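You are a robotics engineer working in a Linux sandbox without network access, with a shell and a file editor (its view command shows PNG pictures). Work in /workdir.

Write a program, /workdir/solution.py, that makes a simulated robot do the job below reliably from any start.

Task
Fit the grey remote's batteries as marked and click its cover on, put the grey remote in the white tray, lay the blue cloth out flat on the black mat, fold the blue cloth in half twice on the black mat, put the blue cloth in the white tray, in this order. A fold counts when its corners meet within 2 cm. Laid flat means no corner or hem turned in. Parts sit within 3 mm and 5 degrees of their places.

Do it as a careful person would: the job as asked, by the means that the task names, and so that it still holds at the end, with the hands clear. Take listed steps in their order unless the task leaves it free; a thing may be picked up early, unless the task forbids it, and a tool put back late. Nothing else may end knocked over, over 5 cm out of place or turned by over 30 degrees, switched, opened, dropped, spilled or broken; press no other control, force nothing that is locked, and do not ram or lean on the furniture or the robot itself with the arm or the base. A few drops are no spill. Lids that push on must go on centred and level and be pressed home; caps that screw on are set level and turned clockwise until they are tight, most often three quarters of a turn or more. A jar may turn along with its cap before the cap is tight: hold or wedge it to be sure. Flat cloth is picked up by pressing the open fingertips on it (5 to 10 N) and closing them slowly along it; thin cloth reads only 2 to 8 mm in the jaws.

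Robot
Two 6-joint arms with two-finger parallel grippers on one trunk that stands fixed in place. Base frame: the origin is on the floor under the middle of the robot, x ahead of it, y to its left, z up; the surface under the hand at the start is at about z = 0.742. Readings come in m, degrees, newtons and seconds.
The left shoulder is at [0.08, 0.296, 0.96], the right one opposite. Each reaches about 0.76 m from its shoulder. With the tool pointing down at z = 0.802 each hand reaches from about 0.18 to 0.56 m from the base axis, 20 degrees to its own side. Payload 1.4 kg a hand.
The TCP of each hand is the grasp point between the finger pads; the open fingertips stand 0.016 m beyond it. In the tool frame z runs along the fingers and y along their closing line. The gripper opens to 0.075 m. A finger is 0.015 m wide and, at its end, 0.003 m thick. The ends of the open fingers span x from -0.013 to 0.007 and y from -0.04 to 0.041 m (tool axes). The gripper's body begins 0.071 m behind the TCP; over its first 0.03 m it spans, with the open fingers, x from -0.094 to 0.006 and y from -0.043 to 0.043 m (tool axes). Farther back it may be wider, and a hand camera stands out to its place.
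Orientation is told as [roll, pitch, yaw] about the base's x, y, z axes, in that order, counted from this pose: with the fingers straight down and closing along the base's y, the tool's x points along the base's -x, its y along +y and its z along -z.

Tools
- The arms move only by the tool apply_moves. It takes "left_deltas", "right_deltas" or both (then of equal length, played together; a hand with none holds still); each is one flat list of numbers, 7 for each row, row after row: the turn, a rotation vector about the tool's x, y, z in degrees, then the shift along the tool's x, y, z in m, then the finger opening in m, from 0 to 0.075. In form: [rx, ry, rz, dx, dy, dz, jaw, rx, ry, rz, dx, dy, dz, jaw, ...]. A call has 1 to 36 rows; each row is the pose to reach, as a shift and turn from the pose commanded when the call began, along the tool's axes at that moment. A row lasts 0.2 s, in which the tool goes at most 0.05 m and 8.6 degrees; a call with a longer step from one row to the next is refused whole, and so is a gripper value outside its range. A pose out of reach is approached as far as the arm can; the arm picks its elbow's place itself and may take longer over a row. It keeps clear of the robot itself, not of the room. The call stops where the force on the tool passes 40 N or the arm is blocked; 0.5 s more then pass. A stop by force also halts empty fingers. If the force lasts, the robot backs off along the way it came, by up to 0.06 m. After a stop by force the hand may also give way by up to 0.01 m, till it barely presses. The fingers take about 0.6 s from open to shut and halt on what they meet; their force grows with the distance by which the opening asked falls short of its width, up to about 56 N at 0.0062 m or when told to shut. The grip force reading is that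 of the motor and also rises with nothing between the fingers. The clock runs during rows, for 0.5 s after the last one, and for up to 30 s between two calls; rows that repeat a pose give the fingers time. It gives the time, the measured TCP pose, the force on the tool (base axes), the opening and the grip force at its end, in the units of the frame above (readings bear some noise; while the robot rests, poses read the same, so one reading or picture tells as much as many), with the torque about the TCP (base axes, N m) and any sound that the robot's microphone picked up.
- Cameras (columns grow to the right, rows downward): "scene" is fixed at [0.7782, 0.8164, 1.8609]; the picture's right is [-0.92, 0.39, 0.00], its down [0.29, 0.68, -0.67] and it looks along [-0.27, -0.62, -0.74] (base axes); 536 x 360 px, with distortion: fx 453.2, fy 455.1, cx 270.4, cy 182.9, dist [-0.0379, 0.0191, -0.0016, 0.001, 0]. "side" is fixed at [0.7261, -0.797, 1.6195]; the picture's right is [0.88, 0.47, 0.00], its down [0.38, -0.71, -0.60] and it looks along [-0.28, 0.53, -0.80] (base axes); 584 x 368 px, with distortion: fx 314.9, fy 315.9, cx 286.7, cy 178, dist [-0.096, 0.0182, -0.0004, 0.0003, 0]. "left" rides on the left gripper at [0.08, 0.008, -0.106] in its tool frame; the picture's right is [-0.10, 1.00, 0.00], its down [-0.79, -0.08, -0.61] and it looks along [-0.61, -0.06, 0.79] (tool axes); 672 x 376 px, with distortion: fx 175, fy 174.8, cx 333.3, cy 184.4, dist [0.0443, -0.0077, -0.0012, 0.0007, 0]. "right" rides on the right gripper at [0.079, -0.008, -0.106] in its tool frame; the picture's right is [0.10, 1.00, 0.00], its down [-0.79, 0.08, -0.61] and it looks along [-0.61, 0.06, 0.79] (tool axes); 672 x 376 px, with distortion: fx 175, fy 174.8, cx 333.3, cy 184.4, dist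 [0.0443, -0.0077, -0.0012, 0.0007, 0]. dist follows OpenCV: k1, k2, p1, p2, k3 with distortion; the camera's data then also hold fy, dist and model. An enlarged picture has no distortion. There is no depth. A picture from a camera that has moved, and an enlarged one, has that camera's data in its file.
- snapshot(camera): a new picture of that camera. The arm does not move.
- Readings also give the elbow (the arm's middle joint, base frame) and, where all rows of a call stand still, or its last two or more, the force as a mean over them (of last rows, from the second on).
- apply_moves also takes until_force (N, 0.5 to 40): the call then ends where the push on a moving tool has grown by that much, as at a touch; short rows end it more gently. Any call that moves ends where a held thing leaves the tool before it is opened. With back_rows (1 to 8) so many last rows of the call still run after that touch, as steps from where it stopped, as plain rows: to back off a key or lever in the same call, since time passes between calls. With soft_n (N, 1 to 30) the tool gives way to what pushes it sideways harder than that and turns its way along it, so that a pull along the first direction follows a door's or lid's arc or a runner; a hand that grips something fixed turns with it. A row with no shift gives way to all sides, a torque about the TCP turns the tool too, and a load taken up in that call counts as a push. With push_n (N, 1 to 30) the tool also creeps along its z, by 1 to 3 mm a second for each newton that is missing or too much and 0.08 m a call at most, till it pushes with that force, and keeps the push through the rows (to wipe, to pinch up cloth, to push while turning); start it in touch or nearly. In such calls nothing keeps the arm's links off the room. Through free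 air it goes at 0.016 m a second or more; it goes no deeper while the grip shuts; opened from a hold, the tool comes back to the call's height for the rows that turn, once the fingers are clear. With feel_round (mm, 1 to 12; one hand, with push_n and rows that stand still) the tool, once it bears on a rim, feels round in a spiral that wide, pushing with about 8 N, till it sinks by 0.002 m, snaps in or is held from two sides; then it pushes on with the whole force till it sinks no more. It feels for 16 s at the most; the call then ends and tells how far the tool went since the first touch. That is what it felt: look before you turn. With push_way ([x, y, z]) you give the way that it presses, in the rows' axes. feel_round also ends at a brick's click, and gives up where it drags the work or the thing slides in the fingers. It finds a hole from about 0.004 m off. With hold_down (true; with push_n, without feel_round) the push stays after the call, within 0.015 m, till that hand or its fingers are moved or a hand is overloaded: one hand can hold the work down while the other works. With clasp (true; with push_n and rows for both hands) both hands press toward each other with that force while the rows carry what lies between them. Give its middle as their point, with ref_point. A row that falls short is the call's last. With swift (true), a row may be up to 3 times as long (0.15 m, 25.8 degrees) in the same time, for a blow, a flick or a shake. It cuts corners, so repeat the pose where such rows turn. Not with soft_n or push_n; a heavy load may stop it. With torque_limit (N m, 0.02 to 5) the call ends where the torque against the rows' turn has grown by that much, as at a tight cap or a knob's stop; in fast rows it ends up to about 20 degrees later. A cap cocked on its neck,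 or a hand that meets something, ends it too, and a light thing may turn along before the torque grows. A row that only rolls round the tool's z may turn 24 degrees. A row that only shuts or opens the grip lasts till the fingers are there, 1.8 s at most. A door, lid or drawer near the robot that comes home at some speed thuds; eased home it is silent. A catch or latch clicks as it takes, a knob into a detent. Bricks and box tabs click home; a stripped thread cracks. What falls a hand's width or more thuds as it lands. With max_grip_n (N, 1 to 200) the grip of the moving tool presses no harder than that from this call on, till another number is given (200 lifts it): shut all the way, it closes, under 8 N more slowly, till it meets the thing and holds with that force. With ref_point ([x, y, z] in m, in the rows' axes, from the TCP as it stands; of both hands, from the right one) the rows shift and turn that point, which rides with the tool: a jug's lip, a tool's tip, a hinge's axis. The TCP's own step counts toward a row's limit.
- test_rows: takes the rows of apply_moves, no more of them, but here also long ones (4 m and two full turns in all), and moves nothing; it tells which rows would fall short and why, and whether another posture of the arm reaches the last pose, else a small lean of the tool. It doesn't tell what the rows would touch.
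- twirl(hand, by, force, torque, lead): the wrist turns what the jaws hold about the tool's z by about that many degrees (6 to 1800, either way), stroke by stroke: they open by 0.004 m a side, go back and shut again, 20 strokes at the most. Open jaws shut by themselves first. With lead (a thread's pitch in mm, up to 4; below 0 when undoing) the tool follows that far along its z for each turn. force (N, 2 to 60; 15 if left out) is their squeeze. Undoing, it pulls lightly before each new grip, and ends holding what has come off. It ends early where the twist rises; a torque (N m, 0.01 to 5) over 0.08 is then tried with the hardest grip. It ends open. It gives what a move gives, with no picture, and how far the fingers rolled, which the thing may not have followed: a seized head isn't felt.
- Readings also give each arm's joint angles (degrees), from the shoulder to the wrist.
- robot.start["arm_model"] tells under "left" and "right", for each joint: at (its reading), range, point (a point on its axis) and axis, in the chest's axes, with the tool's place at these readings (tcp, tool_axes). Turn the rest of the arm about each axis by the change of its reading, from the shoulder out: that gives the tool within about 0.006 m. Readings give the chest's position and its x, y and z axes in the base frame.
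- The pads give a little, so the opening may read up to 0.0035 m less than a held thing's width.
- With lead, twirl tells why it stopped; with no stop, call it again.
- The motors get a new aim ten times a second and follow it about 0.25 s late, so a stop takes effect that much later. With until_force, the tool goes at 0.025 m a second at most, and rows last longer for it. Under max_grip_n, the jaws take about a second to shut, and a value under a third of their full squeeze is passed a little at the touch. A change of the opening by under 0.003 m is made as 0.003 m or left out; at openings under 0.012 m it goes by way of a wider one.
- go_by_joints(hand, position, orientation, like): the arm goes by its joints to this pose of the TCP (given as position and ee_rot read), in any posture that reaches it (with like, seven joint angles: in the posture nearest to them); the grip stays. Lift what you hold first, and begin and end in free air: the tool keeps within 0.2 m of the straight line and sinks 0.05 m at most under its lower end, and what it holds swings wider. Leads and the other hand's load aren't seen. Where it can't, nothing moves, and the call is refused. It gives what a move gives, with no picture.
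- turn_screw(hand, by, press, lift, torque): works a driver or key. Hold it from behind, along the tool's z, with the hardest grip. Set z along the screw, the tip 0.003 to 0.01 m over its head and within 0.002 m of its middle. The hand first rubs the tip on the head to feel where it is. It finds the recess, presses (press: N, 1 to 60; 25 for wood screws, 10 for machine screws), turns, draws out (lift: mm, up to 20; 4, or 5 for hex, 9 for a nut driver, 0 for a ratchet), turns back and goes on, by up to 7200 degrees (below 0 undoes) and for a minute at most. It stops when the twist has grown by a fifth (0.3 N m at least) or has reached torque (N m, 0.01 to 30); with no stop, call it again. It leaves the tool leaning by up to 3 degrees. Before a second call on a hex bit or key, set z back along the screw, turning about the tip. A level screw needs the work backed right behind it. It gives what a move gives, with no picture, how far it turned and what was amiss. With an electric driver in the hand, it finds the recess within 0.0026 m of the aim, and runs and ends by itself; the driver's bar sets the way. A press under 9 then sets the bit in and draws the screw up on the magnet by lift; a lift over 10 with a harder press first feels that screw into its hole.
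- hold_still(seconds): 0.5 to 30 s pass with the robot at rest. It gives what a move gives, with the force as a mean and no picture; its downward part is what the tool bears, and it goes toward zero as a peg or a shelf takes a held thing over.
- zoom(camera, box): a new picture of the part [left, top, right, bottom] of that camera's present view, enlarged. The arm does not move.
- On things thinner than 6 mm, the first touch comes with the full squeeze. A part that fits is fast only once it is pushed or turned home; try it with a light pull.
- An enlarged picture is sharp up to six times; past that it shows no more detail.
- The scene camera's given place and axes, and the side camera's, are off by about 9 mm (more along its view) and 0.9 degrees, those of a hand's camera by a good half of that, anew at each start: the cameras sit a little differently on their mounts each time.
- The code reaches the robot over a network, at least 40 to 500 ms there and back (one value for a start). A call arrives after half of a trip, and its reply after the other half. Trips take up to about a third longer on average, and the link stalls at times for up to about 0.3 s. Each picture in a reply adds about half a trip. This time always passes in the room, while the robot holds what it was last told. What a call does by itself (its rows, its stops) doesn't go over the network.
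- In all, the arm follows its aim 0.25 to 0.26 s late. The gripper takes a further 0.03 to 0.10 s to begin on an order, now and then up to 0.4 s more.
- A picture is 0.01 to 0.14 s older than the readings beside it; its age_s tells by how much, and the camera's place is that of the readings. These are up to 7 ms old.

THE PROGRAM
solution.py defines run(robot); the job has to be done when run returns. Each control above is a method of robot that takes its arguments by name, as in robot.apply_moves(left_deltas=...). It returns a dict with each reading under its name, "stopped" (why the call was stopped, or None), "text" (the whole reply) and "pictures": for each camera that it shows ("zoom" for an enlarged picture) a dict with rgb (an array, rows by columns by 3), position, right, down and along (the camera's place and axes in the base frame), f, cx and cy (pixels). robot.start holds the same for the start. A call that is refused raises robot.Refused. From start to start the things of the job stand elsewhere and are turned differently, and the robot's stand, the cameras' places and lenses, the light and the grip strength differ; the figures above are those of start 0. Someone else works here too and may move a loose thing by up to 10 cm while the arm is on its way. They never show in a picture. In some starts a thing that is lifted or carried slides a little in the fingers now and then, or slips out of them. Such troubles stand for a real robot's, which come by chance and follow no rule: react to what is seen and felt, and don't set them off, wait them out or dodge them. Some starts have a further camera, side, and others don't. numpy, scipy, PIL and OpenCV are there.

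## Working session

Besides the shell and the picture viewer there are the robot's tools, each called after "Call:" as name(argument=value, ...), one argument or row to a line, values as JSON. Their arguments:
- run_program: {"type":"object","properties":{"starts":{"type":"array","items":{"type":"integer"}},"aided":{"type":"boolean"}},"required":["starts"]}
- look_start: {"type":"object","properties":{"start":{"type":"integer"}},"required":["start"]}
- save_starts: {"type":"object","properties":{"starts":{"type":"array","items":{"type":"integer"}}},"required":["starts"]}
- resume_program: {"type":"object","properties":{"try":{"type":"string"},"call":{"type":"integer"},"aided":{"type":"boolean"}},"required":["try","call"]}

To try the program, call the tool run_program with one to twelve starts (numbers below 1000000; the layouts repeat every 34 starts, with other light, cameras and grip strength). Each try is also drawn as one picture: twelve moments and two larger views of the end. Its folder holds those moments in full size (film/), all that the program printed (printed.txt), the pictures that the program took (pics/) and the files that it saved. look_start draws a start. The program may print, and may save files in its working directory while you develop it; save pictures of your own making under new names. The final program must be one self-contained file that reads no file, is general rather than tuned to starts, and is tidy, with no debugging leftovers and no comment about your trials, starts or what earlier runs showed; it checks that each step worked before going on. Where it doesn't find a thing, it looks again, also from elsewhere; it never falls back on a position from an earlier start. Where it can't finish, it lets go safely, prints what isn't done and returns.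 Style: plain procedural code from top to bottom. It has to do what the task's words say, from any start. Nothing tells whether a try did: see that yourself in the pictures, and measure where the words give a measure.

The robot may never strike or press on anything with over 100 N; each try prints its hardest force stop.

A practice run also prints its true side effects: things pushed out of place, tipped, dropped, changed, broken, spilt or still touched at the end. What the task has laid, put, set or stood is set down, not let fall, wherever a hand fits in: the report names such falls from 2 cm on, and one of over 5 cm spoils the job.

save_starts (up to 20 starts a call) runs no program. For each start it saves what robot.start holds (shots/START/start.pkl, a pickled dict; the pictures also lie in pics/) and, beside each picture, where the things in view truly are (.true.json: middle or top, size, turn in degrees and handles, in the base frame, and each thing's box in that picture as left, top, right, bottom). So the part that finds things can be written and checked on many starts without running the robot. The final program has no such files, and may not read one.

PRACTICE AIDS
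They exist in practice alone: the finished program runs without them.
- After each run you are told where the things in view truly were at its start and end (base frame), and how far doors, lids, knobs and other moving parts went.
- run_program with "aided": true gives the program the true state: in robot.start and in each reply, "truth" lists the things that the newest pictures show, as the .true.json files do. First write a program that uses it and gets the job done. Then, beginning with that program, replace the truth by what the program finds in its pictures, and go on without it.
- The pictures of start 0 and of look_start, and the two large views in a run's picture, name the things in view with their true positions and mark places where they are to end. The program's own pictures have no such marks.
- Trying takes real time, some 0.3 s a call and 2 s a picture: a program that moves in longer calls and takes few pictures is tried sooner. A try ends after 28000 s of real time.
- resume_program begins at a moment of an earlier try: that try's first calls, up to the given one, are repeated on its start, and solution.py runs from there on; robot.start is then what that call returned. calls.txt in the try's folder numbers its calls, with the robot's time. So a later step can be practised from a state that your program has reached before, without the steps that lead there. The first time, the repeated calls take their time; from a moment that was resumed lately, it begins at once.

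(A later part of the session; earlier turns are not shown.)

```bash
cd /workdir; cat src/10_arm.py src/20_motion.py
```

```text
"""Fit the remote's batteries and cover, then spread, fold and stow the cloth.

Poses are 4 x 4 matrices in the base frame, lengths are metres and angles degrees.
"""
from itertools import islice, permutations, product, takewhile
from types import SimpleNamespace

import cv2
import numpy as np
from scipy.ndimage import map_coordinates
from scipy.optimize import least_squares
from scipy.spatial.transform import Rotation

HANDS = ("left", "right")
SIDE = {"left": 1, "right": -1}
OTHER = {"left": "right", "right": "left"}
X, Y, Z = np.eye(3)

MAT_Z = 0.742
TABLE_Z = 0.740
MAT_SIZE = 0.42
TIP = 0.016  # the fingertips stand this far beyond the TCP
OPEN = 0.075

S = SimpleNamespace()  # what is known about the robot and the room during one run


class Failed(Exception):
    """A step cannot be done as planned."""


MISHAPS = Failed, ValueError, IndexError, cv2.error  # a picture that shows nothing of use also upsets the sums


# ---------------------------------------------------------------- geometry

def unit(v):
    return np.asarray(v, float) / (np.linalg.norm(v, axis=-1, keepdims=True) + 1e-12)


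def wrap(angle, period=360):
    return (angle + period / 2) % period - period / 2


def heading(v):
    return np.degrees(np.arctan2(v[1], v[0]))


def way(angle):
    return np.array([np.cos(np.radians(angle)), np.sin(np.radians(angle)), 0.0])


def at_height(point, z):
    return np.array([point[0], point[1], z])


def shift(*offset):
    pose = np.eye(4)
    pose[:3, 3] = np.ravel(offset)
    return pose


def turn(axis, angle):
    """Rotation about the x (0), y (1) or z (2) axis."""
    c, s = np.cos(np.radians(angle)), np.sin(np.radians(angle))
    i, j = (axis + 1) % 3, (axis + 2) % 3
    pose = np.eye(4)
    pose[i, i], pose[i, j], pose[j, i], pose[j, j] = c, -s, s, c
    return pose


def twist(vector):
    pose = np.eye(4)
    pose[:3, :3] = cv2.Rodrigues(np.radians(np.asarray(vector, float)))[0]
    return pose


def twist_of(pose):
    return Rotation.from_matrix(pose[:3, :3]).as_rotvec(degrees=True)


def nudge(step):
    """Pose from three shifts in mm and a rotation vector in degrees."""
    return shift(np.asarray(step[:3]) / 1000) @ twist(step[3:6])


def inv(pose):
    return np.linalg.inv(pose)


def carry(pose, points):
    return np.asarray(points) @ pose[:3, :3].T + pose[:3, 3]


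def place(pose):
    return pose[:3, 3].copy()


def yaw_of(pose):
    return heading(pose[:3, 0])


def moved_to(pose, point):
    return shift(point - place(pose)) @ pose


def between(a, b, part):
    turned = a @ twist(twist_of(inv(a) @ b) * part)
    return moved_to(turned, place(a) + (place(b) - place(a)) * part)


def tool(point, yaw=0.0, lean=0.0, towards=None):
    """Tool pose with the fingers down, their tips swung by `lean` in the direction `towards`."""
    axis = np.cross(way(yaw if towards is None else towards), Z)
    return shift(point) @ twist(axis * lean) @ turn(2, yaw) @ turn(1, 180)


def by_tips(pose):
    """The TCP pose that puts the fingertips where `pose` is."""
    return pose @ shift(0, 0, -TIP)


# ---------------------------------------------------------------- kinematics

SHOULDER = {hand: np.array([0.06, 0.3 * SIDE[hand], 0.96]) for hand in HANDS}
UPPER_ARM, FOREARM, WRIST, HAND = 0.264, (-0.06, 0.245), 0.074, np.array([0.044, 0, 0.1663])
PLATFORM = np.array([[-0.1, -0.44, 0.805], [0.165, 0.44, 0.86]])  # the slab that carries the arms
JOINT_LOW = np.array([-148, -88, 27, -88, 2, -118.0])
JOINT_HIGH = np.array([173, 118, 175, 88, 178, 118.0])
LINK_MASS = (1.2, 0.9, 0.45, 0.4, 0.7)
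FLEX = np.array([0, 0.04, 0, 0.33, 0.85, 0.15])  # degrees per N m of load
PLAY = np.array([0.14, 0.03, 0.02, 0.04, 0.07, 0.05])  # backlash between motor and link
STIFFNESS = np.array([80, 80, 80, 10, 10, 10.0])  # N m per radian
FRICTION = np.array([[-0.3, -0.75, -0.9, -0.6, -0.45, -0.5], [0.3, 0.22, 0.45, 0.6, 0.45, 0.5]])  # degrees of lag, down and up
LOAD_FRICTION = np.array([0, 0.11, 0, 0, 0, 0])  # and more per N m of load


def chain(hand, q):
    """Tool pose, and each joint's point and axis, at the joint angles q."""
    side = SIDE[hand]
    a = shift(SHOULDER[hand]) @ turn(2, -side * q[0])
    b = a @ shift(0.02, 0, 0) @ turn(1, q[1])
    c = b @ shift(0, 0, UPPER_ARM) @ turn(1, q[2])
    d = c @ shift(FOREARM[0], 0, FOREARM[1]) @ turn(1, q[3])
    e = d @ shift(0, 0, WRIST) @ turn(0, -side * q[4])
    pose = e @ turn(1, q[5]) @ turn(0, side * 90) @ shift(HAND)
    points = np.array([link[:3, 3] for link in (a, b, c, d, e, e)])
    axes = np.array([-side * Z, b[:3, 1], b[:3, 1], b[:3, 1], -side * d[:3, 0], e[:3, 1]])
    return pose, points, axes


def forward(hand, q):
    return chain(hand, q)[0]


def inverse(hand, pose):
    """Joint angles for a tool pose, NaN where it is too far away."""
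    side = SIDE[hand]
    wrist = carry(pose, -HAND) - SHOULDER[hand]
    azimuth = heading(wrist)
    local = turn(2, -azimuth) @ pose
    pitch = np.arctan2(local[0, 2], local[2, 2]) % (2 * np.pi)
    q5 = np.degrees(np.arccos(np.clip(-side * local[1, 2], -1, 1)))
    x = np.hypot(wrist[0], wrist[1]) - 0.02 - WRIST * np.sin(pitch)
    z = wrist[2] - WRIST * np.cos(pitch)
    lower = np.hypot(*FOREARM)
    cosine = (x * x + z * z - UPPER_ARM ** 2 - lower ** 2) / (2 * UPPER_ARM * lower)
    if abs(cosine) > 1:
        return np.full(6, np.nan)
    bend = np.arccos(cosine)
    q2 = np.degrees(np.arctan2(x, z) - np.arctan2(lower * np.sin(bend), UPPER_ARM + lower * cosine))
    q3 = np.degrees(bend + np.arctan2(-FOREARM[0], FOREARM[1]))
    pitch = np.degrees(pitch)
    rest = (turn(1, pitch) @ turn(0, -side * q5)).T @ local @ turn(0, -side * 90)
    return np.array([-side * azimuth, q2, q3, pitch - q2 - q3, q5, np.degrees(np.arctan2(rest[0, 2], rest[0, 0]))])


def weight_torque(hand, q):
    pose, points, axes = chain(hand, q)
    centres = [(points[1] + points[2]) / 2, (points[2] + points[3]) / 2, (points[3] + points[4]) / 2,
               points[4] + 0.015 * pose[:3, 2], points[4] + pose[:3, :3] @ [0.005, 0, 0.07]]
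    torque = np.zeros(6)
    for link, (centre, mass) in enumerate(zip(centres, LINK_MASS)):
        arm = centre - points[:link + 2]
        torque[:link + 2] += 9.81 * mass * (axes[:link + 2, 1] * arm[:, 0] - axes[:link + 2, 0] * arm[:, 1])
    return torque


def friction(hand, q, rising):
    """By how much each joint's command must lead it, while its angle is rising or falling."""
    more = LOAD_FRICTION * np.abs(weight_torque(hand, q))
    return np.where(rising, FRICTION[1] + more, FRICTION[0] - more)


def footing(hand, errors):
    """How the arm's mount is truly displaced. errors: 6 joint offsets, 6 of the mount, 6 of the camera."""
    return shift(SHOULDER[hand]) @ nudge(errors[6:12]) @ shift(-SHOULDER[hand])


def true_pose(hand, q, errors=None):
    errors = S.errors[hand] if errors is None else errors
    return footing(hand, errors) @ forward(hand, q + errors[:6] + FLEX * weight_torque(hand, q))


def joints_for(hand, pose):
    """The joint readings at which the tool truly stands at `pose`."""
    errors = S.errors[hand]
    q = inverse(hand, inv(footing(hand, errors)) @ pose)
    return q - errors[:6] - FLEX * weight_torque(hand, q)


def room(hand, pose):
    """Degrees left to the nearest joint limit at a pose; negative if it is out of reach."""
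    q = joints_for(hand, pose)
    return -99.0 if np.isnan(q).any() else float(min((q - JOINT_LOW).min(), (JOINT_HIGH - q).min()))


def box_corners(xs, ys, zs):
    return np.array([(x, y, z) for x in xs for y in ys for z in zs], float)


def balls(hand, q):
    """The hand and the links of an arm as balls: rows of centre and radius."""
    pose, points, _ = chain(hand, q)
    body = np.vstack([np.insert(box_corners((-0.078, -0.015), (-0.027, 0.027), (-0.081, -0.125)), 3, 0.021, 1),
                      np.insert(box_corners((-0.052, 0), (-0.024, 0.024), [-0.032]), 3, 0.014, 1),
                      [(0.09, 0, -0.125, 0.02), (0.05, 0, -0.135, 0.014), (-0.044, 0, -0.166, 0.045)]])
    joints = np.vstack([points[0] - 0.08 * Z, points[1:5]])
    links = np.vstack([np.linspace(a, b, count) for a, b, count in zip(joints, joints[1:], (3, 7, 7, 2))])
    return np.column_stack([carry(pose, body[:, :3]), body[:, 3]]), np.insert(links, 3, 0.04, 1)


def apart(a, b):
    return (np.linalg.norm(a[:, None, :3] - b[:, :3], axis=2) - a[:, 3:] - b[:, 3]).min()


def clearance(hand, pose):
    """How far the hand at a pose stays from the robot's platform, its own arm's foot and the table."""
    q, gaps = joints_for(hand, pose), []
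    for body, links in (balls(hand, q), balls(hand, q + S.errors[hand][:6])):
        platform = np.linalg.norm(body[:, :3] - np.clip(body[:, :3], *PLATFORM), axis=1) - body[:, 3]
        gaps += [platform.min(), apart(body, links[:10]), (body[:, 2] - body[:, 3]).min() - MAT_Z]
    return min(gaps)


def reachable(hand, pose, margin=4, clear=0.006):
    return bool(room(hand, pose) > margin and clearance(hand, pose) > clear)


# ---------------------------------------------------------------- motion

def read_pose(hand):
    pose = shift(S.reading[hand + "_position"])
    pose[:3, :3] = Rotation.from_euler("xyz", S.reading[hand + "_ee_rot"], degrees=True).as_matrix()
    return pose @ turn(1, 180)


def note_joints(hand, pose):
    """Keep the motor angles, and the link angles that trail them by the backlash."""
    q = inverse(hand, pose)
    S.motor[hand] = np.delete(S.reading[hand + "_joint angles"], 2) if np.isnan(q).any() or q[2] < 22 else q
    S.link[hand] = np.clip(S.link.get(hand, S.motor[hand]), S.motor[hand] - PLAY, S.motor[hand] + PLAY)


def listen(reply):
    S.heard += [line for line in reply["text"].lower().splitlines() if line.startswith("heard")]
    return reply


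def note(reply):
    S.reading = listen(reply)
    for hand in HANDS:
        note_joints(hand, read_pose(hand))
    return reply


def now(hand):
    return true_pose(hand, S.link[hand])


def aim(hand):
    return true_pose(hand, S.goal[hand])


def gap(hand):
    return S.reading[hand + "_finger_gap"]


def rest(seconds):
    note(S.robot.hold_still(seconds=seconds))


def line(hand, poses, step=0.03):
    """Joint angles along straight lines from the present aim through the poses."""
    path, start = [], aim(hand)
    for pose in poses:
        count = int(np.ceil(max(np.linalg.norm(place(pose) - place(start)) / step,
                                np.linalg.norm(twist_of(inv(start) @ pose)) / 7, 1e-6)))
        path += [between(start, pose, k / count) for k in range(1, count + 1)]
        start = pose
    return track(hand, path)


def track(hand, poses):
    if min(room(hand, pose) for pose in poses) < 1:
        raise Failed(f"the {hand} hand cannot reach {np.round(place(poses[-1]), 3)}")
    return [joints_for(hand, pose) for pose in poses]


def with_friction(hand, path):
    """Commands that lead each joint by its friction, on the side to which it is going."""
    commands, last = [], S.link[hand]
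    lead = np.clip(S.command[hand] - last, friction(hand, last, False), friction(hand, last, True))
    for q in path:
        going = np.abs(q - last) > 0.06
        lead = np.where(going, friction(hand, q, q > last), lead)
        last = np.where(going, q, last)
        commands.append(np.clip(last + lead, JOINT_LOW, JOINT_HIGH - 0.5))
    return commands


def rows_needed(hand, start, end):
    """Into how many rows an even change of the joint angles must be cut."""
    for count in range(1, 200):
        poses = [forward(hand, q) for q in np.linspace(start, end, count + 1)]
        steps = (inv(a) @ b for a, b in zip(poses, poses[1:]))
        if all(np.linalg.norm(place(step)) < 0.047 and np.linalg.norm(twist_of(step)) < 8.3 for step in steps):
            return count
    raise Failed("a pose is out of reach")


def play(commands, jaws=None, **options):
    """Send rows of joint commands, for one hand or both; False if the call was stopped."""
    if any(np.isnan(rows).any() for rows in commands.values()):
        raise Failed("a pose is out of reach")
    count = max(len(rows) for rows in commands.values())
    rows = {hand: [] for hand in commands}
    last = {hand: S.command[hand] for hand in commands}
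    for k in range(count):
        goal = {hand: path[min(k, len(path) - 1)] for hand, path in commands.items()}
        parts = max(rows_needed(hand, last[hand], goal[hand]) for hand in commands)
        for hand in commands:
            jaw = (jaws or {}).get(hand, S.jaw[hand])
            jaw = jaw[min(k, len(jaw) - 1)] if np.ndim(jaw) else jaw
            rows[hand] += [(last[hand] + (goal[hand] - last[hand]) * n / parts, jaw) for n in range(1, parts + 1)]
        last = goal
    for first in range(0, len(rows[hand]), 36):
        deltas = {}
        for hand in commands:
            back = inv(forward(hand, S.command[hand]))
            steps = [(back @ forward(hand, q), jaw) for q, jaw in rows[hand][first:first + 36]]
            deltas[hand + "_deltas"] = [float(v) for step, jaw in steps for v in (*twist_of(step), *place(step), jaw)]
        try:
            reply = note(S.robot.apply_moves(**deltas, **options))
        except S.robot.Refused as refusal:
            raise Failed(f"a move was refused: {refusal}") from refusal
        for hand in commands:
            S.command[hand], S.jaw[hand] = rows[hand][first:first + 36][-1]
        if reply["stopped"] or "short" in reply["text"]:
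            for hand in HANDS if reply["stopped"] else commands:  # a stop drops what both arms were told
                S.command[hand], S.goal[hand] = S.motor[hand].copy(), S.link[hand].copy()
                S.unsure.add(hand)
            return False
    return True


def follow(paths, jaws=None, pause=0, **options):
    """Move along joint paths, then stand for `pause` rows."""
    commands = {hand: with_friction(hand, path) for hand, path in paths.items()}
    for hand, path in paths.items():
        S.goal[hand] = path[-1]
    return play({hand: rows + rows[-1:] * pause for hand, rows in commands.items()}, jaws, **options)


def go(hand, *poses, jaw=None, step=0.03, pause=0, **options):
    return follow({hand: line(hand, poses, step)}, None if jaw is None else {hand: jaw}, pause, **options)


def grip(hand, jaw, pause=0, **options):
    return play({hand: [S.command[hand]] * (1 + pause)}, {hand: jaw}, **options)


def bearing(hand, q, force):
    """The joint commands under which the soft arm, standing at q, presses its fingertips on with `force`."""
    pose, points, axes = chain(hand, q)
    give = np.degrees(np.cross(axes, carry(pose, [0, 0, TIP]) - points) @ force / STIFFNESS)
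    return q + give + friction(hand, q, give > 0) * np.minimum(np.abs(give), 1) * [1, 1, 1, 0, 0, 0]


def resync(hand):
    """After a stop the commanded pose is not known; in free air, set it anew."""
    if hand in S.unsure:
        pose = forward(hand, S.command[hand])
        angles = Rotation.from_matrix((pose @ turn(1, 180))[:3, :3]).as_euler("xyz", degrees=True)
        try:
            note(S.robot.go_by_joints(hand=hand, position=place(pose).tolist(), orientation=angles.tolist()))
            S.unsure.discard(hand)
        except S.robot.Refused:
            pass


def swing(hand, *poses, step=0.04):
    """Joint angles from the present aim through the poses, evenly in every joint."""
    path = [S.goal[hand]]
    for end in track(hand, poses):
        far = np.linalg.norm(place(forward(hand, end)) - place(forward(hand, path[-1])))
        path += list(np.linspace(path[-1], end, int(max(far / step, np.abs(end - path[-1]).max() / 7.5)) + 2)[1:])
    return path[1:]


def together(paths):
    """Joint paths drawn out to the same length."""
    count = max(len(path) for path in paths.values())
    parts = np.arange(1, count + 1) / count
    return {hand: list(np.column_stack([np.interp(parts * len(path), range(len(path) + 1), angles) for angles in np.transpose([S.goal[hand], *path])]))
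            for hand, path in paths.items()}


def travel(hand, pose, jaw=None, pause=0):
    """Swing to a pose through free air."""
    resync(hand)
    if not follow({hand: swing(hand, pose)}, None if jaw is None else {hand: jaw}, pause):
        raise Failed(f"the {hand} arm was stopped on its way")


def glide(hand, pose, jaw=None, pause=0, step=0.04):
    """Like travel, but with the tool on a straight line, bent outward where the robot itself is in the way."""
    resync(hand)
    path, start = swing(hand, pose, step=step), place(aim(hand))
    for k, q in enumerate(path[:-1]):
        station = moved_to(true_pose(hand, q), start + (place(pose) - start) * (k + 1) / len(path))
        options_here = (shift(out, 0, out / 3) @ station for out in np.arange(0, 0.09, 0.015))
        path[k] = next((joints_for(hand, option) for option in options_here if reachable(hand, option, 1)), q)
    if not follow({hand: path}, None if jaw is None else {hand: jaw}, pause):
        raise Failed(f"the {hand} hand was stopped on its way")


def fingertips(hand):
    return carry(aim(hand), [0, 0, TIP])


def rise(hand, height, jaw=None):
    """Lift the fingertips to at least this height, giving way toward the shoulder at the end of the reach."""
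    start = aim(hand)
    up = max(height - fingertips(hand)[2], 0)
    inward = unit(at_height(SHOULDER[hand] - place(start), 0))
    for back in np.arange(0, 0.12, 0.01):
        pose = shift(up * Z + back * inward) @ start
        if room(hand, pose) > 1.5:
            return go(hand, pose, jaw=jaw, step=0.025) if up else True
    return False


def press(hand, force):
    """Push down with this force where the fingertips now stand; 0 eases the push off."""
    S.goal[hand] = S.link[hand].copy()
    start, end = S.command[hand], bearing(hand, S.link[hand], -force * Z)
    return play({hand: [start + (end - start) * part for part in (0.25, 0.5, 0.75, 1, 1)]})


def settle(hand, pose, within=0.001, tries=6, height=0.0028):
    """Edge the tool to a nearby pose. The heavy joints move in jerks, so the wrist takes out the last millimetres."""
    for _ in range(tries):
        q, off = S.link[hand], place(pose) - place(now(hand))
        turned = twist_of(pose @ inv(now(hand)))
        if np.hypot(*off[:2]) < within and abs(off[2]) < height and np.linalg.norm(turned) < 1.5:
            return True
        if np.hypot(*off[:2]) > 0.004 or abs(off[2]) > height or np.linalg.norm(turned[:2]) > 1.5:
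            step = track(hand, [pose])[0] - q
            step[np.abs(step) < [0.1, 0.25, 0.25, 0.15, 0.15, 0.3]] = 0
        else:
            tcp, points, axes = chain(hand, q)
            effect = np.column_stack([np.cross(axes, place(tcp) - points)[:, :2], axes[:, 2] * 0.03])[3:]
            step = np.r_[0, 0, 0, np.degrees(np.linalg.solve(effect.T, [*off[:2], np.radians(turned[2]) * 0.03]))]
            step[np.abs(step) < [0, 0, 0, 0.08, 0.08, 0.3]] = 0
        sign, lag = np.sign(step), S.command[hand] - q
        lead = sign * np.maximum(sign * lag, 0.7 * np.abs(friction(hand, q, step > 0)))
        S.goal[hand] = q + step
        if not play({hand: [np.where(sign, q + 0.9 * step + lead, S.command[hand])] * 2}):
            return False
    return False


def begin(robot):
    S.__dict__.clear()
    S.robot, S.heard, S.unsure = robot, [], set(HANDS)
    S.motor, S.link, S.lens, S.mount, S.fixed, S.tint = {}, {}, {}, {}, {}, {}
    S.errors = {hand: ERROR_MEAN.copy() for hand in HANDS}
    note(robot.start)
    S.jaw = {hand: min(gap(hand), OPEN) for hand in HANDS}
    S.goal = {hand: S.link[hand].copy() for hand in HANDS}
    S.command = {hand: S.motor[hand].copy() for hand in HANDS}
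    for name, picture in robot.start["pictures"].items():
        S.lens[name], S.tint[name] = lens_of(picture), np.ones(3, np.float32)
        if name in HANDS:
            S.mount[name] = inv(read_pose(name)) @ given_pose(picture)
        else:
            S.fixed[name] = given_pose(picture)
```

```bash
cd /workdir; cat src/30_camera.py src/40_parts.py
```

```text
# ---------------------------------------------------------------- cameras

def lens_of(picture):
    matrix = np.array([[picture["f"], 0, picture["cx"]], [0, picture.get("fy") or picture["f"], picture["cy"]], [0, 0, 1]])
    distortion = np.zeros(5) if picture.get("dist") is None else np.array(picture["dist"], float)
    return SimpleNamespace(matrix=matrix, distortion=distortion, size=np.array(picture["rgb"].shape[1::-1]))


def given_pose(picture):
    u, _, v = np.linalg.svd(np.column_stack([picture["right"], picture["down"], picture["along"]]))
    pose = shift(picture["position"])
    pose[:3, :3] = u @ v
    return pose


def mount(hand, errors=None):
    """The camera's true pose in the tool frame."""
    errors = S.errors[hand] if errors is None else errors
    return shift(errors[12:15] / 1000) @ twist(errors[15:18]) @ S.mount[hand]


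def camera(name):
    """A view without a picture: where a camera now stands, and its lens."""
    pose = now(name) @ mount(name) if name in HANDS else S.fixed[name]
    return SimpleNamespace(name=name, pose=pose, lens=S.lens[name])


def view_of(name, picture):
    if name in HANDS:
        note_joints(name, given_pose(picture) @ inv(S.mount[name]))
    view = camera(name)
    view.rgb, view.lens = picture["rgb"], lens_of(picture)
    view.arms = {hand: (S.link[hand].copy(), gap(hand)) for hand in HANDS}
    return view


def look(name):
    return view_of(name, listen(S.robot.snapshot(camera=name))["pictures"][name])


def look_closely(name, points):
    """An enlarged picture that holds the given points, as far as the camera sees them."""
    view = camera(name)
    pixels = project(view, points)
    pixels = np.clip(pixels[np.isfinite(pixels[:, 0])], 0, view.lens.size)
    if not len(pixels):
        return look(name)
    low, high = pixels.min(0), pixels.max(0)
    half = view.lens.size / 2 * np.clip(((high - low + 2) / view.lens.size).max(), 1 / 6, 1)
    if half[0] > view.lens.size[0] / 2.4:
        return look(name)
    middle = np.clip((low + high) / 2, half, view.lens.size - half)
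    box = [int(round(v)) for v in (*(middle - half), *(middle + half))]
    return view_of(name, listen(S.robot.zoom(camera=name, box=box))["pictures"]["zoom"])


def pixels_of(lens, local):
    """Pixels of points given in the camera's own axes; NaN far outside its field."""
    depth = np.where(local[..., 2] > 0.35 * np.linalg.norm(local, axis=-1), local[..., 2], np.nan)
    x, y = local[..., 0] / depth, local[..., 1] / depth
    k1, k2, p1, p2, k3 = lens.distortion
    r2 = x * x + y * y
    scale = 1 + r2 * (k1 + r2 * (k2 + r2 * k3))
    x, y = x * scale + 2 * p1 * x * y + p2 * (r2 + 2 * x * x), y * scale + p1 * (r2 + 2 * y * y) + 2 * p2 * x * y
    return np.stack([lens.matrix[0, 0] * x + lens.matrix[0, 2], lens.matrix[1, 1] * y + lens.matrix[1, 2]], -1)


def project(view, points):
    return pixels_of(view.lens, carry(inv(view.pose), points))


def rays(view, pixels):
    flat = cv2.undistortPoints(np.asarray(pixels, float).reshape(-1, 1, 2), view.lens.matrix, view.lens.distortion)[:, 0]
    return unit(np.column_stack([flat, np.ones(len(flat))]) @ view.pose[:3, :3].T)


def on_plane(view, pixels, z):
    along = rays(view, pixels)
    return place(view.pose) + along * ((z - view.pose[2, 3]) / along[:, 2:])


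def sample(image, pixels):
    """Image values at pixels; NaN outside the picture."""
    pixels = np.nan_to_num(pixels, nan=-9.0)
    return map_coordinates(image, [pixels[..., 1], pixels[..., 0]], order=1, cval=np.nan, output=np.float32)


def gripper_hulls(opening):
    """Convex pieces, in the tool frame, that enclose the fingers and the gripper's body."""
    fingers = [np.vstack([box_corners((-0.009, 0.008), (side * (opening / 2 - 0.001), side * (opening / 2 + 0.005)), [TIP + 0.001]),
                          box_corners((-0.075, 0.01), (side * (opening / 2 - 0.002), side * (opening / 2 + 0.04)), [-0.06])])
               for side in (-1, 1)]
    return fingers + [box_corners((-0.096, 0.008), (-0.05, 0.05), (-0.05, -0.2))]


def cover_up(mask, view, hull):
    """Mark the pixels that a convex body hides."""
    mixed = hull[:, None, None] + (hull[None, :, None] - hull[:, None, None]) * np.linspace(0, 0.5, 7)[:, None]
    pixels = project(view, mixed.reshape(-1, 3))
    pixels = pixels[np.isfinite(pixels[:, 0])]
    if len(pixels) > 2:
        cv2.fillConvexPoly(mask, cv2.convexHull(np.round(pixels).astype(np.int32)), 1)


def hidden_by_robot(view):
    """Mask of the pixels that the grippers, the arms and their platform may hide."""
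    mask = np.zeros(view.rgb.shape[:2], np.uint8)
    for hand, (q, opening) in view.arms.items():
        pose = true_pose(hand, q)
        hulls = [carry(pose, hull) for hull in gripper_hulls(opening)]
        if hand != view.name:
            ball = box_corners(*[(-0.035, 0.035)] * 3)
            joints = chain(hand, q)[1]
            hulls += [np.vstack([ball + a, ball + b]) for a, b in zip(joints[:4], joints[1:5])]
            hulls.append(carry(pose, box_corners((0, 0.1), (-0.02, 0.02), (-0.09, -0.14))))
        else:
            hulls += [carry(footing(hand, S.errors[hand]), box_corners((0.05, 0.167), (y, y + 0.11), PLATFORM[:, 2]))
                      for y in np.arange(-0.44, 0.4, 0.11)]
        for hull in hulls:
            cover_up(mask, view, hull)
    return mask > 0


def shades(view, blur=0.8):
    """Brightness and colour shares of a picture, NaN where the robot hides the room."""
    rgb = cv2.GaussianBlur(view.rgb.astype(np.float32), (0, 0), blur) / S.tint[view.name] + 2
    rgb[hidden_by_robot(view)] = np.nan
    red, green, blue = np.moveaxis(rgb / rgb.sum(2, keepdims=True), 2, 0)
    greenness = green - (red + blue) / 2
    return SimpleNamespace(light=rgb.mean(2), green=greenness, blue=blue - red - 0.35 * greenness, red=red - green,
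                           pale=rgb.min(2) / np.nanpercentile(rgb[::4, ::4, 1], 80))


def outline(size_x, size_y, count, margin=0.03):
    """Points along the edges of a centred rectangle, and the outward direction at each."""
    along = np.linspace(margin - 0.5, 0.5 - margin, count)
    points, outward = [], []
    for direction in (X, Y, -X, -Y):
        points.append((direction / 2 + np.outer(along, np.cross(Z, direction))) * [size_x, size_y, 0])
        outward.append(np.tile(direction, (count, 1)))
    return np.vstack(points), np.vstack(outward)


def find_edges(image, middle, normal, reach, or_falls=False):
    """Where the image rises most steeply along each normal, within `reach` pixels, and by how much."""
    offsets = np.arange(-reach - 2, reach + 2.1, 0.5)
    profile = sample(image, middle[:, None] + offsets[:, None] * normal[:, None])
    slope = np.nan_to_num(profile[:, 4:] - profile[:, :-4])
    slope = np.abs(slope) if or_falls else slope
    best = slope.argmax(1)
    near = np.abs(np.arange(slope.shape[1]) - best[:, None]) < 5
    weight = np.clip(slope - 0.6 * slope.max(1, keepdims=True), 0, None) * near
    offset = (weight * offsets[2:-2]).sum(1) / (weight.sum(1) + 1e-9)
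    usable = (best > 0) & (best < slope.shape[1] - 1) & np.isfinite(profile).all(1)
    return middle + offset[:, None] * normal, np.where(usable, slope.max(1), 0)


def edge_misses(view, pose, points, found, normal):
    return np.nan_to_num(((project(view, carry(pose, points)) - found) * normal).sum(1))


# ---------------------------------------------------------------- calibration on the mat

ERROR_MEAN = np.r_[0, 0, 0.2, -1, 0, 0, -4, 0, -0.5, 0, -0.85, 0, np.zeros(6)]
ERROR_SPREAD = np.r_[0.4, 0.4, 0.4, 2.2, 2.2, 2.2, 20, 20, 4, 0.3, 0.4, 1, 4, 4, 4, 0.3, 0.3, 0.3]
MAT_EDGE, MAT_OUT = outline(MAT_SIZE, MAT_SIZE, 60)
MAT_EDGE[:, 2] = TABLE_Z - MAT_Z  # the outline that shows is the mat's foot


def mat_contrast(view, green, pose, band=0.014):
    """How well a mat at `pose` shows as a colourless square within the green top."""
    outer = sample(green, project(view, carry(pose, MAT_EDGE + band * MAT_OUT)))
    inner = sample(green, project(view, carry(pose, MAT_EDGE - band * MAT_OUT)))
    return np.nansum(np.clip(outer, 0, 0.07) - np.clip(inner, 0, 0.07))


def mat_edges(view, seen, pose, reach):
    image = seen.green if reach > 4 else np.log(seen.light)
    middle = project(view, carry(pose, MAT_EDGE))
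    along = unit(project(view, carry(pose, MAT_EDGE + 0.001 * np.cross(Z, MAT_OUT))) - middle)
    normal = along[:, ::-1] * [-1, 1]
    found, strength = find_edges(image, middle, normal, reach)
    good = (strength > 0) & (sample(seen.green, found + 3 * normal) > 0.045) & (np.abs(sample(seen.green, found - 3 * normal)) < 0.035)
    return MAT_EDGE[good], found[good], normal[good]


def learn_tint(view):
    """The mat is grey, so its colour in a picture is the camera's colour cast."""
    pixels = project(view, carry(S.mat, MAT_EDGE * 0.9))
    colour = np.array([np.nanmedian(sample(view.rgb[..., k], pixels)) for k in range(3)], np.float32)
    S.tint[view.name] = colour / colour.mean()


def pose_from_mat(view, reaches=(10, 5, 2.5, 2.5)):
    """The camera pose at which the mat's edges fit the picture, and how firmly they fix it; None if they don't."""
    seen, step = shades(view), np.zeros(6)
    trial = SimpleNamespace(lens=view.lens, pose=view.pose)

    def misses(step):
        trial.pose = view.pose @ nudge(step)
        return np.r_[edge_misses(trial, S.mat, *edges), step / [50, 50, 50, 10, 10, 10]]

    for reach in reaches:
        trial.pose = view.pose @ nudge(step)
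        edges = mat_edges(trial, seen, S.mat, reach)
        if len(edges[0]) < 50:
            return None
        fit = least_squares(misses, step, loss="cauchy", f_scale=reach / 8)
        step = fit.x
    if np.median(np.abs(fit.fun)) > 0.3:
        return None
    spread = np.linalg.inv(fit.jac.T @ fit.jac) * 0.3 ** 2 + np.diag([0.3, 0.3, 0.3, 0.06, 0.06, 0.06]) ** 2
    return view.pose @ nudge(step), np.linalg.cholesky(np.linalg.inv(spread)).T


def find_mat(views):
    """Search the table for the mat in the fixed cameras' pictures, then correct their poses by it."""
    cell = 0.005
    xs, ys = np.arange(0, 1.0, cell), np.arange(-0.7, 0.7, cell)
    grid = np.stack([*np.meshgrid(xs, ys), np.full((len(ys), len(xs)), MAT_Z)], -1)
    green = sum(np.nan_to_num(np.clip(sample(shades(view).green, project(view, grid)), 0, 0.07) - 0.035) for view in views)
    best = (-np.inf, None)
    for yaw in range(-45, 45, 3):
        kernel = np.zeros((131, 131), np.float32)
        for size, value in ((MAT_SIZE + 0.05, 1), (MAT_SIZE, -1), (MAT_SIZE - 0.05, -0.15)):
            corners = cv2.boxPoints(((65, 65), (size / cell, size / cell), yaw))
            cv2.fillConvexPoly(kernel, np.round(corners).astype(np.int32), value)
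        _, score, _, (i, j) = cv2.minMaxLoc(cv2.filter2D(green, -1, kernel, borderType=cv2.BORDER_CONSTANT))
        if score > best[0]:
            best = (score, shift(xs[i], ys[j], MAT_Z) @ turn(2, yaw))
    S.mat = best[1]
    for reach in (10, 5):
        edges = [(view, mat_edges(view, shades(view), S.mat, reach)) for view in views]
        fit = least_squares(lambda v: np.concatenate([v / 99] + [edge_misses(view, S.mat @ nudge([*v[:2], 0, 0, 0, v[2]]), *found)
                                                               for view, found in edges]), np.zeros(3), loss="soft_l1", f_scale=3)
        S.mat = S.mat @ nudge([*fit.x[:2], 0, 0, 0, fit.x[2]])
    fits = {view.name: pose_from_mat(view) for view in views}
    for view in views:
        learn_tint(view)
    S.fixed.update({name: fit[0] for name, fit in fits.items() if fit})
    return any(fits.values())


def park(hand, jaw=None):
    travel(hand, tool([0.27, 0.42 * SIDE[hand], 1.0], 10 * SIDE[hand], 10), jaw)


def calibration_poses(hand):
    """Poses of very unlike attitudes, each placed so that the hand's camera sees much of the mat."""
    side, edge = SIDE[hand], carry(S.mat, MAT_EDGE[::4])
    towards = heading(place(S.mat) - SHOULDER[hand])
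    spots = box_corners(np.arange(0.3, 0.56, 0.06), side * np.arange(-0.12, 0.25, 0.06), (0.89, 0.94, 1.0))

    def edges_in_view(pose):
        trial = SimpleNamespace(lens=S.lens[hand], pose=pose @ mount(hand))
        pixels = project(trial, edge) / trial.lens.size
        inside = (np.abs(pixels - 0.5) < 0.47).all(1) & ((pixels[:, 1] < 0.42) | (np.abs(pixels[:, 0] - 0.5) > 0.24))
        return np.sqrt(inside.reshape(4, -1).sum(1)).sum()

    for twisted, lean, sideways in ((0, 10, 0), (-45, 20, 15), (-90, -15, -15), (-40, -25, 0),
                                    (0, -20, -25), (45, -15, 20), (90, 0, -10), (20, 25, 0)):
        attitude = turn(2, towards + side * twisted) @ turn(0, side * sideways) @ tool([0, 0, 0], 0, lean)
        poses = [pose for pose in (shift(spot) @ attitude for spot in spots) if room(hand, pose) > 6]
        if poses:
            yield max(poses, key=edges_in_view)


def calibrate(hand):
    """Fit the arm's joint offsets and its mount and camera errors to several views of the mat."""
    sightings = []

    def misses(errors):
        parts = [(errors - ERROR_MEAN) / ERROR_SPREAD]
        for q, pose, weight in sightings:
            off = inv(pose) @ true_pose(hand, q, errors) @ mount(hand, errors)
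            parts.append(weight @ np.r_[place(off) * 1000, twist_of(off)])
        return np.concatenate(parts)

    for pose in calibration_poses(hand):
        travel(hand, pose, pause=3)
        view = look(hand)
        if not sightings:
            green, q, start = shades(view, 2).green, S.link[hand], view.pose
            guesses = [true_pose(hand, q + np.r_[0, 0, 0, offset]) @ mount(hand) for offset in box_corners(*[range(-6, 7, 2)] * 3)]
            view.pose = max(guesses, key=lambda guess: mat_contrast(SimpleNamespace(lens=view.lens, pose=guess), green, S.mat))
        fit = pose_from_mat(view)
        if fit:
            view.pose = fit[0]
            learn_tint(view)
            sightings.append((S.link[hand].copy(), *fit))
            S.errors[hand] = least_squares(misses, S.errors[hand], loss="soft_l1", f_scale=2, x_scale=ERROR_SPREAD, max_nfev=12).x
    DBG('calib', hand, len(sightings), np.round(S.errors[hand], 2), np.round(np.abs(misses(S.errors[hand])[18:]).reshape(-1, 6).max(1), 1))
    if len(sightings) < 3:
        raise Failed(f"the {hand} camera could not be calibrated on the mat")


def get_bearings():
    for hand in HANDS:
        resync(hand)
    follow({hand: swing(hand, tool([0.27, 0.42 * SIDE[hand], 1.0], 10 * SIDE[hand], 10)) for hand in HANDS}, pause=2)
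    if not find_mat([look(name) for name in S.fixed]):
        raise Failed("the black mat was not found")
    for hand in ("right", "left"):
        calibrate(hand)
        park(hand)


# ---------------------------------------------------------------- fitting the rigid things to pictures

def shades_of(view):
    if not hasattr(view, "shades"):
        view.shades = shades(view)
    return view.shades


def block(xs, ys, zs, rounding=0, any_ground=False):
    """A box or a level rectangle, given in mm, that is paler than the ground around it unless any ground will do."""
    corners = box_corners(xs, ys, zs)
    if rounding:
        outward = np.sign(corners - corners.mean(0))[:, None]
        bulge = unit(box_corners(*[(0, 0.4, 1)] * 3)[1:])
        corners = (corners[:, None] + rounding * outward * (bulge - 1)).reshape(-1, 3)
    corners = corners / 1000

    def outline_from(eye):
        flat = (corners[:, :2] - eye[:2]) / (eye[2] - corners[:, 2:])
        return corners[cv2.convexHull(flat.astype(np.float32), returnPoints=False)[:, 0]]

    return SimpleNamespace(shade="pale", outline=outline_from, any_ground=any_ground)


def red_sleeve(eye):
    """The outline of a battery's red part, as seen from a point given in the battery's own axes."""
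    half = np.arccos(min(RADIUS / np.hypot(*eye[1:]), 1))
    front = np.arctan2(eye[2], eye[1]) + np.linspace(-half, half, 15)
    back = front[-1] + np.linspace(0, 2 * np.pi - 2 * half, 15) if eye[0] < SLEEVE[0] else front[::-1]
    return np.array([(x, RADIUS * np.cos(a), RADIUS * np.sin(a)) for x, arc in zip(SLEEVE, (back, front)) for a in arc])


def cap_shows(view, pose):
    """How plainly the sides of a battery's silver cap stand out where they should be, from 0 to 1."""
    eye = carry(inv(pose), place(view.pose))
    side = unit(np.cross(X, eye))
    seen, steps = shades_of(view), []
    for out in (side, -side):
        inner, outer = (project(view, carry(pose, np.outer(np.linspace(0.013, 0.022, 10), X) + out * (RADIUS + k))) for k in (-0.0018, 0.0012))
        steps.append(np.linalg.norm([weight * (sample(image, inner) - sample(image, outer))
                                     for image, weight in ((np.log(seen.light), 2), (seen.green, 18), (seen.blue, 12))], axis=0))
    return np.minimum(np.nan_to_num(steps, nan=0.3), 1).mean()


def silhouette(view, pose, piece, spacing=5):
    """Points of a piece along its outline in a picture, their pixels and the inward normals."""
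    corners = piece.outline(carry(inv(pose), place(view.pose)))
    corners = np.vstack([corners, corners[:1]])
    pixels = project(view, carry(pose, corners))
    if not np.isfinite(pixels).all():
        return np.zeros((0, 3)), np.zeros((0, 2)), np.zeros((0, 2))
    sides = np.diff(pixels, axis=0)
    length = np.r_[0, np.cumsum(np.linalg.norm(sides, axis=1))]
    stations = np.arange(spacing / 2, length[-1], spacing)
    points = np.column_stack([np.interp(stations, length, corners[:, k]) for k in range(3)])
    inward = np.sign(cv2.contourArea(pixels.astype(np.float32), True)) * np.array([-1, 1])
    return points, project(view, carry(pose, points)), unit(sides)[np.searchsorted(length, stations) - 1][:, ::-1] * inward


def piece_edges(view, pose, pieces, reach):
    """The edges found in a picture within `reach` metres of the pieces' outlines, and how many were looked for."""
    scale = view.lens.matrix[0, 0] / carry(inv(view.pose), place(pose))[2]
    rows, sought = [], 0
    for piece in pieces:
        points, middle, normal = silhouette(view, pose, piece)
        image = getattr(shades_of(view), piece.shade)
        found, strength = find_edges(image, middle, normal, np.clip(np.round(reach * scale), 2, 40), piece.any_ground)
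        rows.append(np.column_stack([points, found, normal, np.minimum(strength / 0.1, 1) / scale * 1000])[strength > 0.025])
        sought += np.isfinite(sample(image, middle)).sum()
    rows = np.vstack(rows)
    return (rows[:, :3], rows[:, 3:5], rows[:, 5:7]), rows[:, 7], sought


def line_up(views, pieces, pose, reach, yaws=(0,)):
    """The pose, shifted by up to `reach` over the table and turned by one of the yaws, at which most edges show."""
    steps = np.arange(-reach, reach + 1e-6, reach / 7)
    offsets, best = box_corners(steps, steps, [0]), (-np.inf, pose)
    for yaw in yaws:
        trial, score = pose @ turn(2, yaw), -np.linalg.norm(offsets, axis=1) / reach
        for view in views:
            across = 0.12 * reach * view.lens.matrix[0, 0] / carry(inv(view.pose), place(pose))[2]
            for piece in pieces:
                points, _, normal = silhouette(view, trial, piece, 8)
                pixels, image = project(view, carry(trial, points + offsets[:, None])), getattr(shades_of(view), piece.shade)
                step = sample(image, pixels + across * normal) - sample(image, pixels - across * normal)
                score = score + np.nansum(np.clip((np.abs(step) if piece.any_ground else step) / 0.08, -0.3, 1), axis=1)
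        if score.max() > best[0]:
            best = (score.max(), trial @ shift(offsets[score.argmax()]))
    return best[1]


def fit_pose(views, pieces, pose, spread, reaches=(0.003, 0.0015, 0.001, 0.0006)):
    """Refine a thing's pose on its edges. spread: how far it may be off, in mm and degrees along its own axes.

    Returns the pose and the share of the edges in view that agree with it."""
    step, spread = np.zeros(6), np.asarray(spread, float)

    def misses(step, reach):
        trial = pose @ nudge(step * spread)
        off = np.concatenate([edge_misses(view, trial, *edges) * weight for view, (edges, weight, _) in zip(views, sightings)])
        soft = 250 * reach
        return np.r_[np.sign(off) * np.sqrt(np.log1p((off / soft) ** 2)), step]

    for reach in reaches:
        sightings = [piece_edges(view, pose @ nudge(step * spread), pieces, reach) for view in views]
        fit = least_squares(misses, step, args=(reach,), max_nfev=15)
        step = fit.x
    return pose @ nudge(step * spread), (np.abs(fit.fun[:-6]) < 0.9).sum() / max(sum(s[2] for s in sightings), 30)


# The remote and the cover have their origin under their middle, a battery in its middle with x toward plus.
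BAY = 0.043  # the middle of the bay, along the remote
SLOT = 0.009  # each slot's distance from the remote's middle line
RADIUS, SLEEVE = 0.00715, (-0.025, 0.0105)  # a battery's radius, and where its red part begins and ends
SEAT = 0.0127  # the height of a fitted battery's axis
LID = shift(BAY, 0, 0.0106)  # the fitted cover's place
LABEL = block((-58.7, -8.7), (-11, 11), [22])
ENDS = ((-83.6, 12.2), (74.3, 86))  # the rounded body before and behind the bay
REMOTE = [LABEL, *(block(xs, (-24, 24), (0, 22), 5.3, any_ground=True) for xs in ENDS)]
OPEN_REMOTE = [LABEL, *(block(xs, (-24, 24), (0, 22), 5.3) for xs in ENDS),
               block((12.5, 16.8), (-16.5, 16.5), [17.3]), block((69.2, 73.5), (-16.5, 16.5), [17.3]),
               block((17, 69), (-1.35, 1.35), [12]), block((12, 74), (17, 23.5), [10.7]), block((12, 74), (-17, -23.5), [10.7])]
COVER = [block((-30.1, 30.1), (-23.6, 23.6), [11.4])]
BATTERY = [SimpleNamespace(shade="red", outline=red_sleeve, any_ground=False)]
TRAY = [block((-155, 155), (-105, 105), (0, 25))]


# ---------------------------------------------------------------- finding the things on the table

CELL = 0.002
TABLE = np.stack([*np.meshgrid(np.arange(0.12, 0.8, CELL), np.arange(-0.74, 0.7, CELL))], -1)


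def overhead(views, z):
    """Maps of the table as from above, at the height z: where it looks grey, red, white or bare. 0 where unknown."""
    grid = np.dstack([TABLE, np.full(TABLE.shape[:2], z)])
    layers = []
    for view in views:
        seen, pixels = shades_of(view), project(view, grid)
        light, green, blue, red = (sample(getattr(seen, name), pixels) for name in ("light", "green", "blue", "red"))
        if (green > 0.05).sum() < 500:
            continue
        light /= np.median(light[green > 0.05])
        grey = np.minimum((0.045 - np.abs(green)) / 0.015, np.minimum((0.075 + blue) / 0.02, (light - 0.72) / 0.12))
        bare = np.maximum(np.minimum((0.85 - light) / 0.1, (0.2 - red) / 0.05), (green - 0.045) / 0.015)
        kinds = np.clip([grey, (red - 0.16) / 0.08, np.log(light) / 0.4 - 0.8, bare], -1, 1)
        weight = (np.nan_to_num(blue, nan=1) < 0.075) * (2 if view.name in HANDS else 1)
        layers.append((np.nan_to_num(kinds) * weight, weight))
    return (sum(kinds for kinds, _ in layers) / (sum(weight for _, weight in layers) + 0.2)).astype(np.float32)


def stencil(boxes, yaw):
    """A kernel that adds up the means over boxes, each given as (x0, x1, half width, weight) in metres."""
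    reach = max(np.hypot(max(-x0, x1), half) for x0, x1, half, _ in boxes) // CELL + 1
    steps = np.arange(-reach, reach + 1) * CELL
    x, y = np.moveaxis(np.stack(np.meshgrid(steps, steps), -1) @ turn(2, yaw)[:2, :2], 2, 0)
    masks = [np.clip(np.minimum(np.minimum(x - x0, x1 - x), half - np.abs(y)) / CELL + 0.5, 0, 1) for x0, x1, half, _ in boxes]
    return sum(mask / mask.sum() * box[3] for mask, box in zip(masks, boxes)).astype(np.float32)


def best_match(parts, yaws, allowed, z):
    """The pose and score of the best fit of (map, boxes) pairs among the allowed cells."""
    rows, columns = np.nonzero(allowed)
    window = np.s_[max(rows.min() - 110, 0):rows.max() + 110, max(columns.min() - 110, 0):columns.max() + 110]
    best = (None, -np.inf)
    for yaw in yaws:
        scores = sum(cv2.filter2D(image[window], -1, stencil(boxes, yaw), borderType=cv2.BORDER_CONSTANT) for image, boxes in parts)
        _, score, _, (i, j) = cv2.minMaxLoc(scores, allowed[window].astype(np.uint8))
        if score > best[1]:
            best = (shift(*TABLE[window][j, i], z) @ turn(2, yaw), score)
    return best


def within(pose, half_x, half_y):
    """The table's cells inside a rectangle about a pose."""
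    return (np.abs((TABLE - pose[:2, 3]) @ turn(2, yaw_of(pose))[:2, :2]) < [half_x, half_y]).all(2)


def disc(diameter):
    return cv2.getStructuringElement(cv2.MORPH_ELLIPSE, (round(diameter / CELL) | 1,) * 2)


def spot_remote(views, allowed):
    """On the table the remote shows by its grey body, in the tray only by its label as a small white patch."""
    grey, red, white, _ = overhead(views, TABLE_Z + 0.02)
    label, body = (-0.0587, -0.0087, 0.011), (-0.075, 0.075, 0.021)
    small, large = (cv2.morphologyEx(cv2.blur(white, (3, 3)), cv2.MORPH_OPEN, disc(size)) for size in (0.014, 0.032))
    on_table = [(np.maximum(grey, red), [(-0.085, 0.085, 0.024, 1.6), (-0.093, 0.093, 0.033, -1.4)]), (white, [(*label, 0.6), (*body, -0.6)])]
    in_tray = [(small - large, [(*label, 1.0)]), (white, [(*body, -0.3), (*label, 0.1)]), (grey, [(*body, 0.4)])]
    tray = cv2.dilate(cv2.morphologyEx(grey, cv2.MORPH_OPEN, disc(0.08)), disc(0.03)) > 0
    matches = [best_match(parts, range(0, 360, 5), cells, TABLE_Z)
               for parts, cells in ((on_table, allowed & ~tray), (in_tray, allowed & tray)) if cells.any()]
    return max(matches, key=lambda match: match[1])


def spot_cover(views, allowed, remote):
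    body = within(remote, 0.088, 0.027) & ~within(remote @ LID, 0.031, 0.03)
    grey = np.where(body, -1, overhead(views, TABLE_Z + 0.011)[0]).astype(np.float32)
    return best_match([(grey, [(-0.0305, 0.0305, 0.024, 1.4), (-0.039, 0.039, 0.032, -1.2)])], range(0, 180, 5), allowed, TABLE_Z)


def spot_battery(views, allowed, fitted):
    grey, red, _, _ = overhead(views, TABLE_Z + 0.009)
    for pose in fitted:
        red[within(pose, 0.033, 0.013)] = -1
    parts = [(red, [(-0.025, 0.0105, 0.007, 0.85), (-0.031, 0.017, 0.012, -0.7)]), (grey, [(0.011, 0.024, 0.006, 0.04)])]
    return best_match(parts, range(0, 360, 10), allowed, TABLE_Z + 0.007)


def spot_tray(views, allowed):
    grey = overhead(views, TABLE_Z + 0.012)[0]
    return best_match([(grey, [(-0.155, 0.155, 0.105, 2.0), (-0.175, 0.175, 0.125, -1.8)])], range(0, 180, 4), allowed, TABLE_Z)


def printed_marks():
    """The drawing on a slot's floor, at 5 pixels a mm about the slot's middle, with its plus end on the right."""
    ink = np.zeros((61, 241), np.float32)
    for x0, x1, y0, y1 in ((-21.8, 18.7, -4.7, -4.7), (-21.8, 18.7, 4.7, 4.7), (-21.8, -21.8, -4.7, 4.7), (18.7, 18.7, -4.7, 4.7),
                           (19, 21.4, -1.4, 1.4), (10.2, 15, 1, 1.6), (12.3, 12.9, -0.6, 3.2), (-18.7, -13, -0.2, 0.4)):
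        ink[round(28.5 + 5 * y0):round(32.5 + 5 * y1), round(118.5 + 5 * x0):round(122.5 + 5 * x1)] = 1
    return cv2.GaussianBlur(ink, (0, 0), 1.5)


def read_marks(view, remote, slot):
    """How much better the slot's drawing fits with plus toward the remote's +x than the other way round."""
    x, y = np.meshgrid(np.arange(-128, 129) / 5000, np.arange(-38, 39) / 5000)
    floor = carry(remote, np.dstack([BAY + x, slot * SLOT + y, np.full(x.shape, 0.0055)]))
    light = np.log(np.nan_to_num(sample(shades_of(view).light, project(view, floor)), nan=1))
    light = np.uint8(np.clip(128 + 80 * (light - np.median(light)), 0, 255))
    ink = np.minimum(np.abs(light - cv2.medianBlur(light, 31).astype(np.float32)), 20)
    inner = np.s_[14:-14, :]
    scores = [cv2.matchTemplate(ink[inner], np.ascontiguousarray(marks[inner]), cv2.TM_CCOEFF_NORMED).max()
              for marks in (printed_marks(), printed_marks()[::-1, ::-1])]
    return scores[0] - scores[1]
```

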